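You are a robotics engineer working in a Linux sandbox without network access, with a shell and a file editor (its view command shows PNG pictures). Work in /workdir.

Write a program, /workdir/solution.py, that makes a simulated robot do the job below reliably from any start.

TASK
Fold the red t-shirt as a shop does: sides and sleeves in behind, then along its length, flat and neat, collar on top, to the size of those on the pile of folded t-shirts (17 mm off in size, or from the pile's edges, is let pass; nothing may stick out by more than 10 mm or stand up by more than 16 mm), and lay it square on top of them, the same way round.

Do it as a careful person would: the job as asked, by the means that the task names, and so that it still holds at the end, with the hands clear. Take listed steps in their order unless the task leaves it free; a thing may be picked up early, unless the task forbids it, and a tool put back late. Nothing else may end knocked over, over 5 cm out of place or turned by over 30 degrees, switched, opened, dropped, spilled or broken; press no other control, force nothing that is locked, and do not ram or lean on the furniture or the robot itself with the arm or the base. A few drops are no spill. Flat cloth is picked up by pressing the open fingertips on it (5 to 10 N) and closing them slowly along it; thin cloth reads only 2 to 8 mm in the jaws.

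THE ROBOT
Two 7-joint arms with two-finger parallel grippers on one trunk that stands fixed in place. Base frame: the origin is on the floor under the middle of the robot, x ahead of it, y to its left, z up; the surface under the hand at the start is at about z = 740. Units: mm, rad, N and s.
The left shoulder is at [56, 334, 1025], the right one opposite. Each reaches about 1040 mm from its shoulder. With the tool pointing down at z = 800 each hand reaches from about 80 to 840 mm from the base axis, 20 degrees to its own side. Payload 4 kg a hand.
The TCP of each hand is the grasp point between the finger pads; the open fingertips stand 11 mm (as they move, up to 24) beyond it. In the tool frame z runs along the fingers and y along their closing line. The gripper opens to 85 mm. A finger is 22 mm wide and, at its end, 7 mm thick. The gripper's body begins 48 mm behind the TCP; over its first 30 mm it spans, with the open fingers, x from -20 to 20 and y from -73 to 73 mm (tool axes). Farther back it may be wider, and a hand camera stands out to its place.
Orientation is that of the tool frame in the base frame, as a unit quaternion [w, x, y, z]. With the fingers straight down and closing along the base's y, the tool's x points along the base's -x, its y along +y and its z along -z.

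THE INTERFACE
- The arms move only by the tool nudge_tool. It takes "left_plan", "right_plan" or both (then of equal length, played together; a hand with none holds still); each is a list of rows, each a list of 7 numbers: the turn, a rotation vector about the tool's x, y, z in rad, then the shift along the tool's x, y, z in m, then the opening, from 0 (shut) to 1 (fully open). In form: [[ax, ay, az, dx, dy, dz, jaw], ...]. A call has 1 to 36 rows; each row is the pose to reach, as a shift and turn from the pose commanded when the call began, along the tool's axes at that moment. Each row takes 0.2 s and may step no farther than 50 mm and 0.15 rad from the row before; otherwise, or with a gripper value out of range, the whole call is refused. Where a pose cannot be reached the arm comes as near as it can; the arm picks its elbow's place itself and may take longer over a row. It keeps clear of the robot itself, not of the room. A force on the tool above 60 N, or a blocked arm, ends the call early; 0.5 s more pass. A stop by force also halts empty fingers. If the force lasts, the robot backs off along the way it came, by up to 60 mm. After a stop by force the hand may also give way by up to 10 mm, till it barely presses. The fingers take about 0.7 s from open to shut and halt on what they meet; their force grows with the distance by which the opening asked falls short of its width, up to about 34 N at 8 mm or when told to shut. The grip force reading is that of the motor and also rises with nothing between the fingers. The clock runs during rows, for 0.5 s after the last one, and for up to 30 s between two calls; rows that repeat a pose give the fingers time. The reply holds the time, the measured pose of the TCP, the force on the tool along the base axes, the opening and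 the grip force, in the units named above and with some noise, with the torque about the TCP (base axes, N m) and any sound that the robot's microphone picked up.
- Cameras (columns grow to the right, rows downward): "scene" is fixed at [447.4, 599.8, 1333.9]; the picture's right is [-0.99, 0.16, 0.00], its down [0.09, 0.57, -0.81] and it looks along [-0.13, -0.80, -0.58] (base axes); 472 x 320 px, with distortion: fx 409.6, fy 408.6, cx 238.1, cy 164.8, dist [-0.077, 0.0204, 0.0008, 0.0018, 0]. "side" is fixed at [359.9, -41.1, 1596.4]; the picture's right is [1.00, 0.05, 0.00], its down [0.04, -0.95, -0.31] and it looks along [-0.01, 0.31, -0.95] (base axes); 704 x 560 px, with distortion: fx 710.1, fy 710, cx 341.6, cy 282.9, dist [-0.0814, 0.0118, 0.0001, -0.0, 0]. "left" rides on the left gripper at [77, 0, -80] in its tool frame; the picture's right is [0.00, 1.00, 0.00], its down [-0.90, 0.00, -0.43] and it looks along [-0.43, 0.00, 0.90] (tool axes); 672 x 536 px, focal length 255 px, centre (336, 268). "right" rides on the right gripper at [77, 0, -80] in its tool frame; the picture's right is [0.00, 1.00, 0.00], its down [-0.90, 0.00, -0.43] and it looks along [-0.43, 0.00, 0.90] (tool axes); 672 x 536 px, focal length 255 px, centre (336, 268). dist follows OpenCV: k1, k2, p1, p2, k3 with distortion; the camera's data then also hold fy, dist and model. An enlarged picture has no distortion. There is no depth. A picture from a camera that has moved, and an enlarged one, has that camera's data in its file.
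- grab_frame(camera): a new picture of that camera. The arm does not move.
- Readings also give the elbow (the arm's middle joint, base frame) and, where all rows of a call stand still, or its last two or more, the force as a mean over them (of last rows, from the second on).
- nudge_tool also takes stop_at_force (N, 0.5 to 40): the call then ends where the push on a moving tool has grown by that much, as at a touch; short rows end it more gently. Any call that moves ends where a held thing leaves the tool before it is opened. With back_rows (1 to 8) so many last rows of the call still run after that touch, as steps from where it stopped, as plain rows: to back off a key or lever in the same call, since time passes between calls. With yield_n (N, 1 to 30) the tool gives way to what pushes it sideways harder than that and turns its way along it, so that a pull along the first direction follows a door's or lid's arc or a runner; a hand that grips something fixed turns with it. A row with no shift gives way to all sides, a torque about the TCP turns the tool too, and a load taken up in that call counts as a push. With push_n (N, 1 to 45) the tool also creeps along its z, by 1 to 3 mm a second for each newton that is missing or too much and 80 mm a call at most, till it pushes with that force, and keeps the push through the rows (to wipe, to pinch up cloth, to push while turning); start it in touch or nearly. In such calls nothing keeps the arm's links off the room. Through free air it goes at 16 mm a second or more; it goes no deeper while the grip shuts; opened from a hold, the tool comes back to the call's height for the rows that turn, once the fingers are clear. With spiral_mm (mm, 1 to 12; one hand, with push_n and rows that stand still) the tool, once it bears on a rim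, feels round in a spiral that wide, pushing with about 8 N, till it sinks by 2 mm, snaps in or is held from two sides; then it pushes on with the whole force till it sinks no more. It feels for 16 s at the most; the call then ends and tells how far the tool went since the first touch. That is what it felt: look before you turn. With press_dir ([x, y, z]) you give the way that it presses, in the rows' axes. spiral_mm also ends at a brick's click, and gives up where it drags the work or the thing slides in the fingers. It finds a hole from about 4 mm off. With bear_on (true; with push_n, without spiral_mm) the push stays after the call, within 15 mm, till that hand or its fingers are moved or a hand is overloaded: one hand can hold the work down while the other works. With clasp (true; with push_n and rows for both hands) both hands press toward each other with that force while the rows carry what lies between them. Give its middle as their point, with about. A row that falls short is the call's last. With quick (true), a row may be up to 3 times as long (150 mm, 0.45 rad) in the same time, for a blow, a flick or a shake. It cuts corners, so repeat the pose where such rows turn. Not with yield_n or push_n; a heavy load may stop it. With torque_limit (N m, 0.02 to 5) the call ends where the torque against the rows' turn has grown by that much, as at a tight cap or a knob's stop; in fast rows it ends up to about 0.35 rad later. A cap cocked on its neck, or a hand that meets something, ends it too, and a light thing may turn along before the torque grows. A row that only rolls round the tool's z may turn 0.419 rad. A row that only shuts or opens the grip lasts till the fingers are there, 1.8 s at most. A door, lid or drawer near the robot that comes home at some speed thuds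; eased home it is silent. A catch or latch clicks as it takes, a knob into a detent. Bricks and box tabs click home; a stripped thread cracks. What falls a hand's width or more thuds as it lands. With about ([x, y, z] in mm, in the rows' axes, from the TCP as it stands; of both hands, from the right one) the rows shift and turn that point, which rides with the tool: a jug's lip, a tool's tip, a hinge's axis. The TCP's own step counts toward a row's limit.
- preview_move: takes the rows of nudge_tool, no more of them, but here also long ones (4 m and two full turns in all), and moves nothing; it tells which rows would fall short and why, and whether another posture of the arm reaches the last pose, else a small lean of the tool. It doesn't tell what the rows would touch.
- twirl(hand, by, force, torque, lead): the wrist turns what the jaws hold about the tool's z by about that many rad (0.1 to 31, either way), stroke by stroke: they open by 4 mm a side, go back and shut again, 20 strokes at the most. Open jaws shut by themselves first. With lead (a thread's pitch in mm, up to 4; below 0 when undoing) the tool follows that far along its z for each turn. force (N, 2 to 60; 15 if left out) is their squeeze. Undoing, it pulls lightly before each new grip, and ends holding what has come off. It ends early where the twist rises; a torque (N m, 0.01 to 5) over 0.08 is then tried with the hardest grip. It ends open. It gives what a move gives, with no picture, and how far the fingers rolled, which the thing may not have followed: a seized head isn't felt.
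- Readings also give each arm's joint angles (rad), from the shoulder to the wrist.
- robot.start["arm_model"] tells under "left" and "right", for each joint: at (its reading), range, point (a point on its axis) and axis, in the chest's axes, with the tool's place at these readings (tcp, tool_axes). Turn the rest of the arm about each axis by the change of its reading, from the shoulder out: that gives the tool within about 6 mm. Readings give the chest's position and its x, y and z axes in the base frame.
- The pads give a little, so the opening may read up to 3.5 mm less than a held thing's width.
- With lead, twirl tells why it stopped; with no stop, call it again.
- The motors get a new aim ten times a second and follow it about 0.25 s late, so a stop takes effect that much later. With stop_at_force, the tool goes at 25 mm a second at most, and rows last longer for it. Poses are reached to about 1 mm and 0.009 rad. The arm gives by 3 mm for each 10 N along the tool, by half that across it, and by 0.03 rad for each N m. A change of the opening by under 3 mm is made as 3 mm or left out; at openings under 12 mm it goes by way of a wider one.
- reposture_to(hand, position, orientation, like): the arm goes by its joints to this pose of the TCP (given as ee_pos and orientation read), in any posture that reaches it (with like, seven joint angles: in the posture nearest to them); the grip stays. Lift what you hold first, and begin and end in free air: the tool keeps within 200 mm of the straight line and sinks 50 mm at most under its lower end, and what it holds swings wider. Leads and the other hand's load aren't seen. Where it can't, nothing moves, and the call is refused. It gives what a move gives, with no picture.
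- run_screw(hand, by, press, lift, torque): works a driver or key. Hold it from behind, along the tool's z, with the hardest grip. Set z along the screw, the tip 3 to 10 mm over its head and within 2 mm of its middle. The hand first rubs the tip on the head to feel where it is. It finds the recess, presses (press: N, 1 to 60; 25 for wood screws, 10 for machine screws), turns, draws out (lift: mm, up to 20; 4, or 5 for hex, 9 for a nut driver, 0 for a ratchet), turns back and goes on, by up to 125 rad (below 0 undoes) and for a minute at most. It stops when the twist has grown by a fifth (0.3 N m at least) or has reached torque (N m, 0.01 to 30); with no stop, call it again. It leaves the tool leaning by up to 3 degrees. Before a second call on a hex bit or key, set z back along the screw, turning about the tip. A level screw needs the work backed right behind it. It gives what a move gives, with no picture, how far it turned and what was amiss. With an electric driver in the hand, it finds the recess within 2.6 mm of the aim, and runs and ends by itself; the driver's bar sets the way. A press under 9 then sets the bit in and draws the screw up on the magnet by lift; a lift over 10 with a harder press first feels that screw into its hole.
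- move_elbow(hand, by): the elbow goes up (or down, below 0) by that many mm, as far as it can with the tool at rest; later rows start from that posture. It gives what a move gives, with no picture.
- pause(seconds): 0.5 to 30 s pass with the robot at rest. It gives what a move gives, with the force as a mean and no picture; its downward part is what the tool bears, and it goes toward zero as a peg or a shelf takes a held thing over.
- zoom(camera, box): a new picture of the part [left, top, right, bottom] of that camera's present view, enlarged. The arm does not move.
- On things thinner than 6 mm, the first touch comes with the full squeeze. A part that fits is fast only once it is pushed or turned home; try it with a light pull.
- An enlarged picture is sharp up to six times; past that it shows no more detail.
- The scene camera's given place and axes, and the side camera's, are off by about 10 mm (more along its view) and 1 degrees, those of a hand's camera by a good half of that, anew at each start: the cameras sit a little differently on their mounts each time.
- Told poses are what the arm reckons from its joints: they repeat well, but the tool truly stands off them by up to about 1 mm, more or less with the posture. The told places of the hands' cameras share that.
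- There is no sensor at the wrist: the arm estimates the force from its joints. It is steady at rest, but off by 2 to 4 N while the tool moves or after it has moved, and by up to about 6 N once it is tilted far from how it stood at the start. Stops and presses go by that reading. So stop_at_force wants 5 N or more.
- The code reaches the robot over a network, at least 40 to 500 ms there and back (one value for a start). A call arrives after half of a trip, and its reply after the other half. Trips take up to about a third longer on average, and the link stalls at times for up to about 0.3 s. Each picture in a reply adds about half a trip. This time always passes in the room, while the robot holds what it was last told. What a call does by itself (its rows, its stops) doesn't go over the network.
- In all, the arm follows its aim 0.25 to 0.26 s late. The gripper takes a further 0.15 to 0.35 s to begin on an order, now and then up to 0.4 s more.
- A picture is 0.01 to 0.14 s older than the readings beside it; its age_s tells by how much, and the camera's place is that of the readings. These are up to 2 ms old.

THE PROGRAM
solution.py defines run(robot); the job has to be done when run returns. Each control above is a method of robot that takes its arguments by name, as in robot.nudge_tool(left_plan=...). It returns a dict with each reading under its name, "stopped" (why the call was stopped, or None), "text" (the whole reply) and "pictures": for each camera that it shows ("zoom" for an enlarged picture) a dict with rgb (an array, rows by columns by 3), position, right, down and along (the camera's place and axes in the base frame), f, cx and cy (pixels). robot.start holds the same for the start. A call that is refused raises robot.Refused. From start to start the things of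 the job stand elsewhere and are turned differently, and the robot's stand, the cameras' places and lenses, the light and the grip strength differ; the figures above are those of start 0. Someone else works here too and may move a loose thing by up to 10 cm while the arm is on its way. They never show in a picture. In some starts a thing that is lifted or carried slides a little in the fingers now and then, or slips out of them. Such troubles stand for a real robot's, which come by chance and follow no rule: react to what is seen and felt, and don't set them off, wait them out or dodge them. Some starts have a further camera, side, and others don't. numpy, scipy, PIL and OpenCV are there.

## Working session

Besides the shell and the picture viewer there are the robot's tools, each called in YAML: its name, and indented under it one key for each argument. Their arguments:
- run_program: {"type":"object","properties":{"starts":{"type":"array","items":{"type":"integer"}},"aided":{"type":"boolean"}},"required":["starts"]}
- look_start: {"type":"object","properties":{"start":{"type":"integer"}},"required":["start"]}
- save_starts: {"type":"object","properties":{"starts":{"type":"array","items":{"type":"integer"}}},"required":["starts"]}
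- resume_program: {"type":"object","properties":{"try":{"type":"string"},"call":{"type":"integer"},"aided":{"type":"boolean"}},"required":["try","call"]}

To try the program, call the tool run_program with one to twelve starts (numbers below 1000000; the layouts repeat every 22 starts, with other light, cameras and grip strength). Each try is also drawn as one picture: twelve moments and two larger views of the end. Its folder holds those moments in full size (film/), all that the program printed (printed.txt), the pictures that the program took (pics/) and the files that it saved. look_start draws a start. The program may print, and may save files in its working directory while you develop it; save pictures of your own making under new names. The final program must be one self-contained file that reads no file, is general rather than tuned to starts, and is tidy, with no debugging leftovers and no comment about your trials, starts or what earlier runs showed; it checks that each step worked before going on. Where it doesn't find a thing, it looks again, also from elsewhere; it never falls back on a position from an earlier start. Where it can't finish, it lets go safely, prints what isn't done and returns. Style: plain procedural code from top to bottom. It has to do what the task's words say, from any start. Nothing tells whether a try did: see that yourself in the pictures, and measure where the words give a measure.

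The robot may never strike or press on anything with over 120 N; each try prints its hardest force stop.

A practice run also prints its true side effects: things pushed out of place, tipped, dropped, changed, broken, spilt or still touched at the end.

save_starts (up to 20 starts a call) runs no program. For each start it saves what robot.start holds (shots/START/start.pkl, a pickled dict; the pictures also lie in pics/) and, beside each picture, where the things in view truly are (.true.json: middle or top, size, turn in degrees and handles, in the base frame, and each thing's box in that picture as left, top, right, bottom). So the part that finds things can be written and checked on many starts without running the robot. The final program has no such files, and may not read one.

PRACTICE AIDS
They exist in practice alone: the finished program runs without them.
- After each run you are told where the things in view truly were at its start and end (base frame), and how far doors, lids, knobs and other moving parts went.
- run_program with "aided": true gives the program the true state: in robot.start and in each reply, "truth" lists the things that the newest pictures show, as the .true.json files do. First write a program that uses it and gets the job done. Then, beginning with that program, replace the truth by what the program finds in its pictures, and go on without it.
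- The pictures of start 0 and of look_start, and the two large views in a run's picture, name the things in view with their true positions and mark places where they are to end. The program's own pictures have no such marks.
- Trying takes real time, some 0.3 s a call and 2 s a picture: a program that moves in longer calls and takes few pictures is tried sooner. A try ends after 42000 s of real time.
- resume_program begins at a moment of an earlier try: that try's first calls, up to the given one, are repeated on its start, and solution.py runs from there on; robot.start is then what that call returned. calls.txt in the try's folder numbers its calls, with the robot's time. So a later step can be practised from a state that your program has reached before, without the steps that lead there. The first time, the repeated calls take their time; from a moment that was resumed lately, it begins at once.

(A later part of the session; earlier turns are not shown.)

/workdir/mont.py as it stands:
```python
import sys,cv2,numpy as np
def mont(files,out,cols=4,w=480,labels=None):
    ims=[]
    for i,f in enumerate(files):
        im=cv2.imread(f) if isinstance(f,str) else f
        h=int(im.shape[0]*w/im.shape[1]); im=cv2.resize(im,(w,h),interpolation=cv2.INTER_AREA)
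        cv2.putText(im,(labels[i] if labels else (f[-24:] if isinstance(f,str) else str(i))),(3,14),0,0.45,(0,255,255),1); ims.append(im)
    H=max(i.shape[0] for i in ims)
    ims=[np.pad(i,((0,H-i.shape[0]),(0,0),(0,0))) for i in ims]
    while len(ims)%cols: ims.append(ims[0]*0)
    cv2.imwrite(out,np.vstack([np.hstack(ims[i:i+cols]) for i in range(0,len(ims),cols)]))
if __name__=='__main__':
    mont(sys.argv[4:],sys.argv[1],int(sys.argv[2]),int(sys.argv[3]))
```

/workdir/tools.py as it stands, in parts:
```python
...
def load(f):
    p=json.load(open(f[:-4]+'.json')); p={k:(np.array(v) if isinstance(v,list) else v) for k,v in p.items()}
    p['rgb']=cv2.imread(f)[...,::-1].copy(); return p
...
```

View /workdir/tmp/m.jpg

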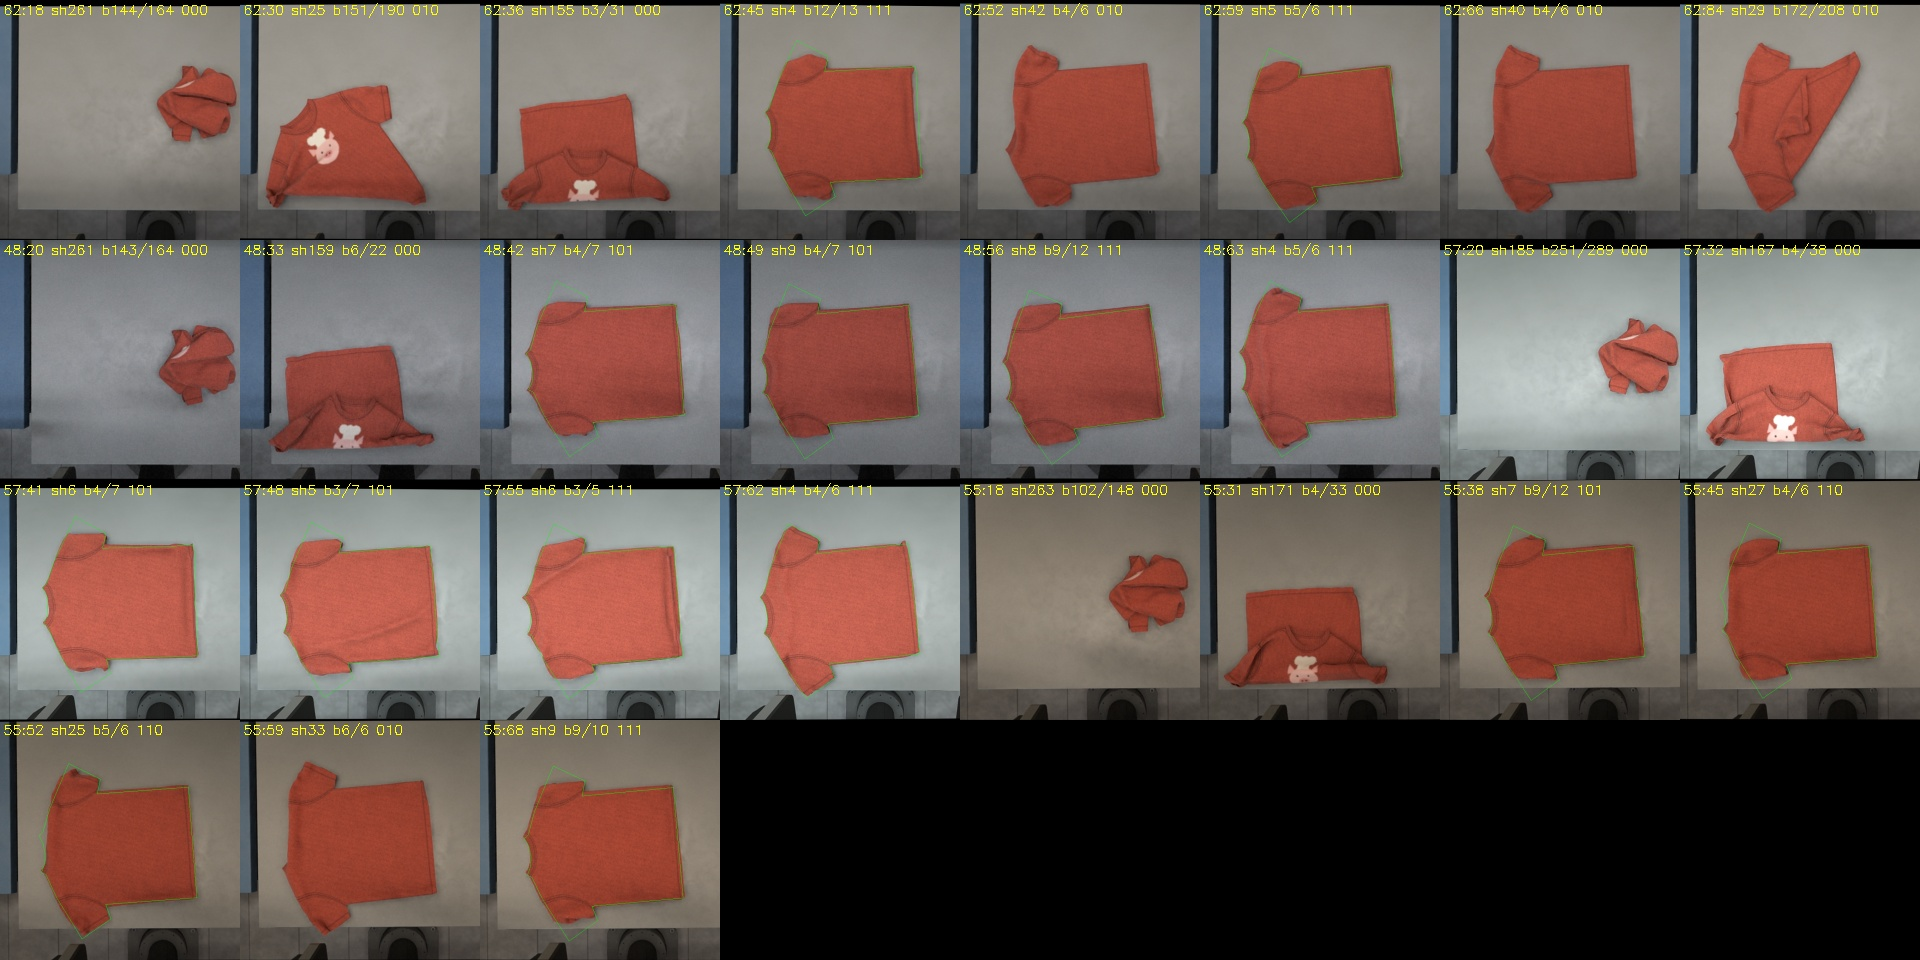

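```bash
cd /workdir && ls runs/036_start36/film runs/036_start36/pics | head -40; python3 mont.py tmp/m.jpg 3 620 runs/036_start36/pics/000_scene.png $(ls runs/036_start36/pics/*right.png | tail -1) $(ls runs/036_start36/pics/*zoom.png | tail -1) $(ls runs/036_start45/pics/*zoom.png | sed -n '6p;15p;$p'); grep find_pile runs/036_start45/printed.txt; grep -h find_pile runs/036*/printed.txt runs/030*/printed.txt runs/029*/printed.txt| awk '{print $5,$6,$NF}' | sort -u | tr '\n' ';'; python3 -c "
import pickle;s=pickle.load(open('shots/0/start.pkl','rb'));print(s['arm_model']['left']);print([k for k in s])"
```

```text
runs/036_start36/film:
00_0s.png
01_15s.png
02_29s.png
03_41s.png
04_55s.png
05_67s.png
06_88s.png
07_102s.png
08_115s.png
09_129s.png
10_144s.png
11_154s.png

runs/036_start36/pics:
000_left.json
000_left.png
000_right.json
000_right.png
000_scene.json
000_scene.png
000_side.json
000_side.png
006_zoom.json
006_zoom.png
008_zoom.json
008_zoom.png
011_zoom.json
011_zoom.png
013_zoom.json
013_zoom.png
016_zoom.json
016_zoom.png
018_zoom.json
018_zoom.png
021_right.json
021_right.png
023_zoom.json
023_zoom.png
028_zoom.json
[16 42s r32]   find_pile [635.3, -524.9] 22.7 [229.7, 189.5] [578.0, 105.0] 343.0 986.0 397.0
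[75 270s r2406]   find_pile [635.4, -524.5] 22.6 [229.8, 189.8] [578.0, 105.0] 343.0 986.0 397.0
[78 281s r2416]   find_pile [611.5, -468.6] 24.4 [230.1, 189.3] [578.0, 105.0] 343.0 986.0 397.0
[383.9, -342.7] 493.0;[383.9, -343.7] 493.0;[439.4, -292.8] 592.0;[439.4, -292.9] 592.0;[449.0, -463.6] 396.0;[463.0, -429.1] 352.0;[463.0, -431.4] 347.0;[463.4, -428.9] 352.0;[496.0, -726.9] 97.0;[496.9, -725.4] 96.0;[524.1, -441.1] 435.0;[528.0, -535.4] 241.0;[528.2, -535.7] 241.0;[530.0, -300.8] 539.0;[530.1, -301.8] 549.0;[534.3, -429.5] 486.0;[539.8, -382.3] 448.0;[539.9, -382.2] 448.0;[544.5, -407.2] 392.0;[546.2, -407.5] 396.0;[564.1, -487.4] 456.0;[564.4, -487.9] 448.0;[564.5, -487.8] 448.0;[565.0, -487.6] 447.0;[565.4, -487.2] 447.0;[570.8, -370.5] 447.0;[574.5, -537.4] 349.0;[574.5, -537.8] 349.0;[574.6, -538.8] 344.0;[578.5, -482.8] 299.0;[578.6, -482.2] 299.0;[578.7, -482.3] 299.0;[578.7, -483.0] 299.0;[587.7, -321.6] 555.0;[588.3, -321.6] 555.0;[609.6, -383.7] 448.0;[611.5, -468.6] 397.0;[635.2, -457.0] 395.0;[635.3, -524.9] 397.0;[635.4, -524.5] 397.0;[636.4, -524.9] 398.0;[636.8, -524.9] 398.0;[637.0, -458.3] 415.0;[637.7, -457.8] 400.0;[638.4, -273.0] 501.0;[638.8, -273.1] 501.0;[663.2, -404.5] 398.0;[663.3, -404.6] 398.0;[663.3, -404.6] 401.0;[675.3, -420.3] 396.0;[675.4, -421.4] 401.0;[675.8, -422.3] 401.0;[676.4, -419.6] 401.0;{'at': [-0.71332, 0.61331, -1.73119, 1.57411, 0.60772, 1.65859, 2.15182], 'range': [[-3.05433, 3.05433], [-2.19911, 2.19911], [-3.05433, 3.05433], [0.03491, 2.53073], [-3.05433, 3.05433], [-2.04204, 2.04204], [-3.05433, 3.05433]], 'point': [[60.0, 330.0, -128.4], [56.5, 334.1, 0.0], [143.9, 418.1, 172.0], [230.9, 494.7, 347.7], [340.1, 318.5, 369.9], [397.7, 230.1, 379.4], [397.8, 229.9, 211.9]], 'axis': [[0.0, 0.0, -1.0], [-0.6543, 0.7562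, 0.0], [0.4352, 0.3766, 0.8178], [0.715, 0.4074, -0.5682], [0.5457, -0.8332, 0.0892], [0.8365, 0.5479, 0.0008], [0.0015, -0.0009, -1.0]], 'slides': [False, False, False, False, False, False, False], 'tcp': [398.0, 229.7, 69.9], 'tool_axes': [[-1.0, 0.0011, -0.0015], [0.0011, 1.0, -0.0009], [0.0015, -0.0009, -1.0]]}
['stopped', 'text', 'time_s', 'left_ee_pos', 'left_orientation', 'left_ft_force', 'left_moment', 'left_gripper_width', 'left_grasp_force', 'left_joint angles', 'left_elbow', 'right_ee_pos', 'right_orientation', 'right_ft_force', 'right_moment', 'right_gripper_width', 'right_grasp_force', 'right_joint angles', 'right_elbow', 'chest position', 'chest axes', 'pictures', 'arm_model']
```

View /workdir/tmp/m.jpg

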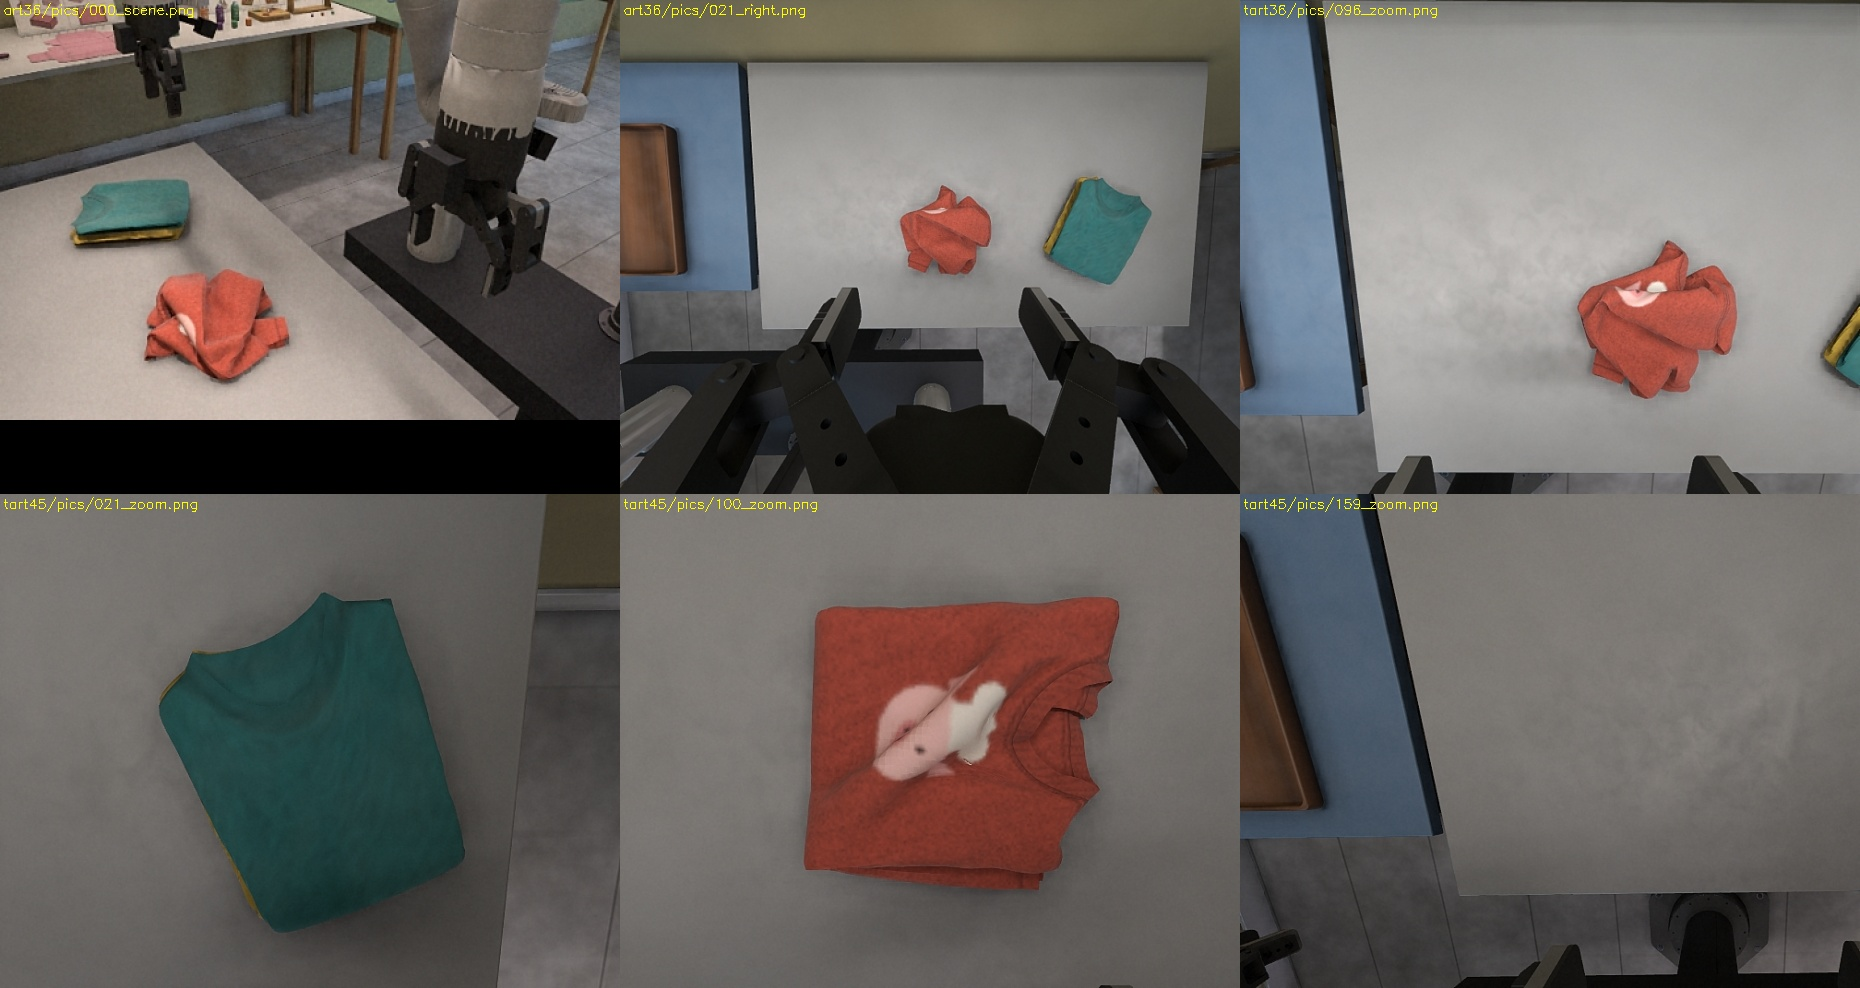

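```bash
cd /workdir && grep -l '\[496.9, -725.4\]\|\[528.[02], -535' runs/0[23]*/printed.txt; python3 sm.py '029_*' 50 | cut -c1-420;  python3 sm.py '030_*' 50 | cut -c1-420; cat dry.py
```

```text
runs/029_start14/printed.txt
runs/030_start28/printed.txt
10: L10 v1 D22 H35 s44 first58[107,87] strip64 100+82..77+96 P70[218,200]^788 P74[220,200]^777 <Traceback (most recent call last):> <try: _run(_Spy(robot))> <lay_on_pile(*fold_length(fold_sides(spread_out()))> <TypeError: <run_path>._wrap.<locals>.f() argument >
11: L11 v2 D18 H31 s40 !meet <stopped in row 2 (left hand): th> !stops so far: 1'] [729,41,807] [434,4,812] [0,0,0,1,0,-0,-1] [0 !meet <Starting over: stopped in row 2 (left hand): the a>
12: L12 v0 D20 H34 s43 first59[85,88] strip65 74+106..79+107 P71[224,191]^778 P75[225,190]^777 <Traceback (most recent call last):> <try: _run(_Spy(robot))> <lay_on_pile(*fold_length(fold_sides(spread_out()))> <TypeError: <run_path>._wrap.<locals>.f() argument >
13: L13 v1 D20 H32 s41 first56[89,91] strip62 92+84..77+100 !meet P71[196,191]^801 P75[198,191]^801 <Traceback (most recent call last):> <try: _run(_Spy(robot))> <lay_on_pile(*fold_length(fold_sides(spread_out()))> <TypeError: <run_path>._wrap.<locals>.f() argument >
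14: L14 v2 D24 T36 H42 s51 !meet <an arm fell short> H64 <pinch failed {'left': [687,-300,0,8,0,0,0],'right'> <the cloth wasn't caught> D74 T87 H93 X102 D113 !block <pinch failed {'left': [764,-133,0,-89,0,0,0]}> <stopped in row 8 (left hand): th> !stops so far: 1'] [749,-121,781] [399,-382,1022] [0,1,0,0,-0,1, !stops so far: 1'] [399,379,1025] [399,-381,1023] [0,0,1,1,-0,1, !stops so far: 1'] [399,380,1024] [478,-15
15: L15 v0 D18 T30 H36 first53[90,98] strip59 76+99..90+98 P65[219,195]^801 P69[222,194]^801 <Traceback (most recent call last):> <try: _run(_Spy(robot))> <lay_on_pile(*fold_length(fold_sides(spread_out()))> <TypeError: <run_path>._wrap.<locals>.f() argument >
16: L16 v1 D18 H31 s40 !block <pinch failed {'left': [806,133,0,-85,0,0,0],'right> <Starting over: stopped in row 7 (left hand): the a>
17: L17 v2 D20 T34 H40 s49 !meet <an arm fell short> H62 s69 !meet <an arm fell short> H82 s89 !meet <an arm fell short> H102 D111 H123 s132 !meet <an arm fell short> H145 D152 T164 X172 D181 T194 H200 X209 <Starting over: the shirt doesn't come to lie flat>
18: L18 v0 D18 H30 s39 s46 !block <pinch failed {'left': [807,122,0,-87,0,0,0],'right> <Starting over: stopped in row 7 (left hand): the a>
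19: L19 v1 D20 T32 H38 s47 first63[83,91] strip69 76+105..80+102 P75[210,195]^801 P79[217,193]^802 <Traceback (most recent call last):> <try: _run(_Spy(robot))> <lay_on_pile(*fold_length(fold_sides(spread_out()))> <TypeError: <run_path>._wrap.<locals>.f() argument >
20: L20 v2 D20 T32 T38 D46 H58 X67 D76 T89 s97 !meet <an arm fell short> H110 D117 H131 s140 !meet <an arm fell short> H153 D160 H172 s181 !meet <an arm fell short> H196 D203 H215 <Starting over: the shirt doesn't come to lie flat>
21: L21 v0 D20 H32 first49[99,104] strip55 100+94..96+92 P61[226,200]^779 P65[230,201]^778 <Traceback (most recent call last):> <try: _run(_Spy(robot))> <lay_on_pile(*fold_length(fold_sides(spread_out()))> <TypeError: <run_path>._wrap.<locals>.f() argument >
23: L1 v1 D20 T32 H38 s47 first61[99,105] strip67 90+105..100+90 P75[237,212]^788 P79[234,214]^782 <slants [22,47]> P89[205,245]^823 vs[-106,-123][102,126]-14 P95[214,245]^815 vs[-110,-123][109,127]-12
25: L3 v1 D20 H32 s41 first53[96,85] strip59 90+90..79+102 P65[230,190]^786 P69[231,187]^782 <slants [22,8]> P79[217,201]^818 vs[-110,-104][107,98]-0 P85[227,204]^813 vs[-113,-107][115,98]-1
26: L4 v0 D22 H35 s42 first56[98,102] strip62 91+98..92+86 P68[223,196]^779 P72[223,195]^778 <slants [22,47]> P84[198,202]^822 vs[-99,-106][94,99]-2 P90[216,202]^818 vs[-108,-104][106,98]-0
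28: L6 v0 D20 H32 s41 H48 s55 first68[96,88] strip74 95+89..81+104 P80[217,191]^779 P84[218,190]^774 <slants [22,35]> P94[193,194]^823 vs[-95,-97][99,99]-2 P100[208,191]^814 vs[-99,-96][109,95]-0
29: L7 v1 D20 H32 s39 first51[102,104] strip57 95+87..95+92 P63[223,193]^775 P67[224,193]^774 <slants [22,8]> P77[203,200]^821 vs[-100,-97][101,103]-0 P83[219,197]^816 vs[-104,-97][114,100]-0
31: L9 v1 D20 D32 H44 D53 T66 H73 X80 D89 H102 X109 s118 first130[103,95] strip136 94+81..84+97 !meet P145[222,187]^774 P149[223,187]^774 <slants [46,11]> P161[208,195]^832 vs[-107,-95][97,100]-1 P167[214,194]^817 vs[-110,-93][102,101]-0
33: L11 v1 D18 H31 s38 first52[104,111] <Starting over: the first side isn't folded straigh>
34: L12 v0 D24 H36 s43 first55[101,94] strip61 91+95..85+103 P67[221,196]^775 P71[223,195]^773 <slants [22,20]> P81[202,206]^825 vs[-105,-95][102,111]2 P87[217,206]^814 vs[-109,-96][109,111]1
38: L16 v0 D20 H33 s40 first54[105,102] strip60 94+84..92+87 P66[218,192]^782 P70[219,193]^779 <slants [28,23]> P80[207,200]^817 vs[-104,-97][102,102]-0 P86[217,201]^814 vs[-108,-97][109,103]0
40: L18 v0 D20 X32 D41 T53 H59 X66 s75 s83 s91 s99 s108 H117 s124 H130 s137 s143 H151 s158 H164 s173 <Starting over: the shirt doesn't come to lie flat>
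41: L19 v1 D20 D32 T45 H51 X60 !meet <pinch failed {'left': [403,-114,0,97,0,0,0],'right> <an arm fell short> X71 s80 !meet <stopped in row 6 (left hand): th> D87 T99 H105 D114 H126 D135 s147 first162[97,92] strip168 107+86..89+96 P174[211,207]^778 P178[211,204]^777 <slants [25,26]> P190[201,246]^822 vs[-97,-114][104,132]-0 P196[212,246]^818 vs[-104,-114][106,132]1
264: L0 v0 D20 H33 s42 H48 s55 H61 s70 H76 s83 H91 s100 H106 s113 H119 s128 H134 s141 H147 s156 H164 <Starting over: the shirt doesn't come to lie flat>
# kinematic dry run of every step on all layouts with faked sight
import glob,sys,numpy as np,json,traceback
from types import SimpleNamespace as NS
from scipy.spatial.transform import Rotation as R
S={}; exec(''.join(open(f).read() for f in sorted(glob.glob('src/[a-z]_*.py'))),S); w=S['world']
np.set_printoptions(precision=0,suppress=True)
class Bot:
    class Refused(Exception): pass
    def __init__(s): s.p={h:np.array([400,380.*g,1024]) for h,g in S['SIDE'].items()}; s.r={h:S['tool_rotation'](0,(0,0)) for h in s.p}; s.rows=0; s.q7=0
    def rd(s): return dict(stopped=None,text='',time_s=0,**{h+k:v for h in s.p for k,v in(('_ee_pos',s.p[h]),('_orientation',np.roll(s.r[h].as_quat(),1)),('_gripper_width',4),('_joint angles',[0,1,0,1,0,1,0]))})
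    def nudge_tool(s,**k):
        for h in s.p:
            if h+'_plan' in k:
                P=np.array(k[h+'_plan'],float); d=np.diff(np.vstack([np.zeros(7),P]),axis=0)
                assert len(P)<=36 and np.linalg.norm(d[:,3:6],axis=1).max()<=.05
                rs=R.from_rotvec(np.vstack([np.zeros(3),P[:,:3]])); assert (rs[:-1].inv()*rs[1:]).magnitude().max()<=.15
                s.p[h]=s.p[h]+s.r[h].apply(P[-1,3:6]*1000); s.r[h]=s.r[h]*rs[-1]; n=len(P)
        s.rows+=n; return s.rd()
P=json.load(open('dev/piles.json')); P=P if isinstance(P,list) else list(P.values())
box=np.array([[-114,-94],[92,-94],[114,-52],[100,0],[114,52],[92,94],[-114,94.]])
def shape(m,a): p=S['folded_shape'](S['evenly'](m+box@S['frame'](a),2),a); p.printed=4000; p.pile_showing=False; return p
for i,p in enumerate(P):
    if len(sys.argv)>1 and str(i) not in sys.argv[1:]: continue
    b=Bot(); out=[]; near=350 if i in(1,7,11,13,16,18) else 250; at=[np.array(p[:2],float)]
    vars(w).update(robot=b,reading=b.rd(),near=near,far=near+640,left=400,variant=2,pile_home=None,log=lambda *a:out.append(a) if a[0]=='slants' else 0)
    w.at={h:S['measured_waypoint'](h,0,1.) for h in b.p}
    S['close_up']=lambda *a:None; S['pile_in']=lambda *a:shape(at[0],p[2]); S['bump_on']=lambda *a:None
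    S.setdefault('sp',S['slide_pile'])
    def slide(m,d): S['sp'](m,d); at[0]=at[0]+d*w.pile.axes[1]; out.append(('slide',round(d)))
    S['slide_pile']=slide
    def fp(m,a,base=0): S['look_down'](m,180,base); return shape(m,a)
    S['find_packet']=fp
    try:
        S['find_pile'](at[0]); ax=S['frame'](-85); o=w.place-216*ax[0]
        def sh(lo=-300,hi=300): q=S['FLAT_SHIRT'].astype(float); q[:,1]=q[:,1].clip(lo,hi); return S['flat_pose'](NS(outline=S['evenly'](o+q@ax,2)),[-85])
        for f in 'lay_by_sleeves lay_by_shoulders turn_over'.split(): S[f](sh()); S['look_down'](w.place,340)
        seq=[sh(hi=90),sh(-90,90)]
        S['find_shirt']=lambda m,*a:(S['look_down'](m,*a),seq.pop(0))[1]
        S['lay_on_pile'](S['fold_length'](S['fold_sides'](sh()))); out.append(S['settle']())
        if w.pile_home is not None: S['slide_pile_home'](True); S['find_pile'](at[0])
        S['fetch'](shape(at[0],p[2])); S['let_go']()
    except Exception: traceback.print_exc()
    print(i,w.place,b.rows,out)
```

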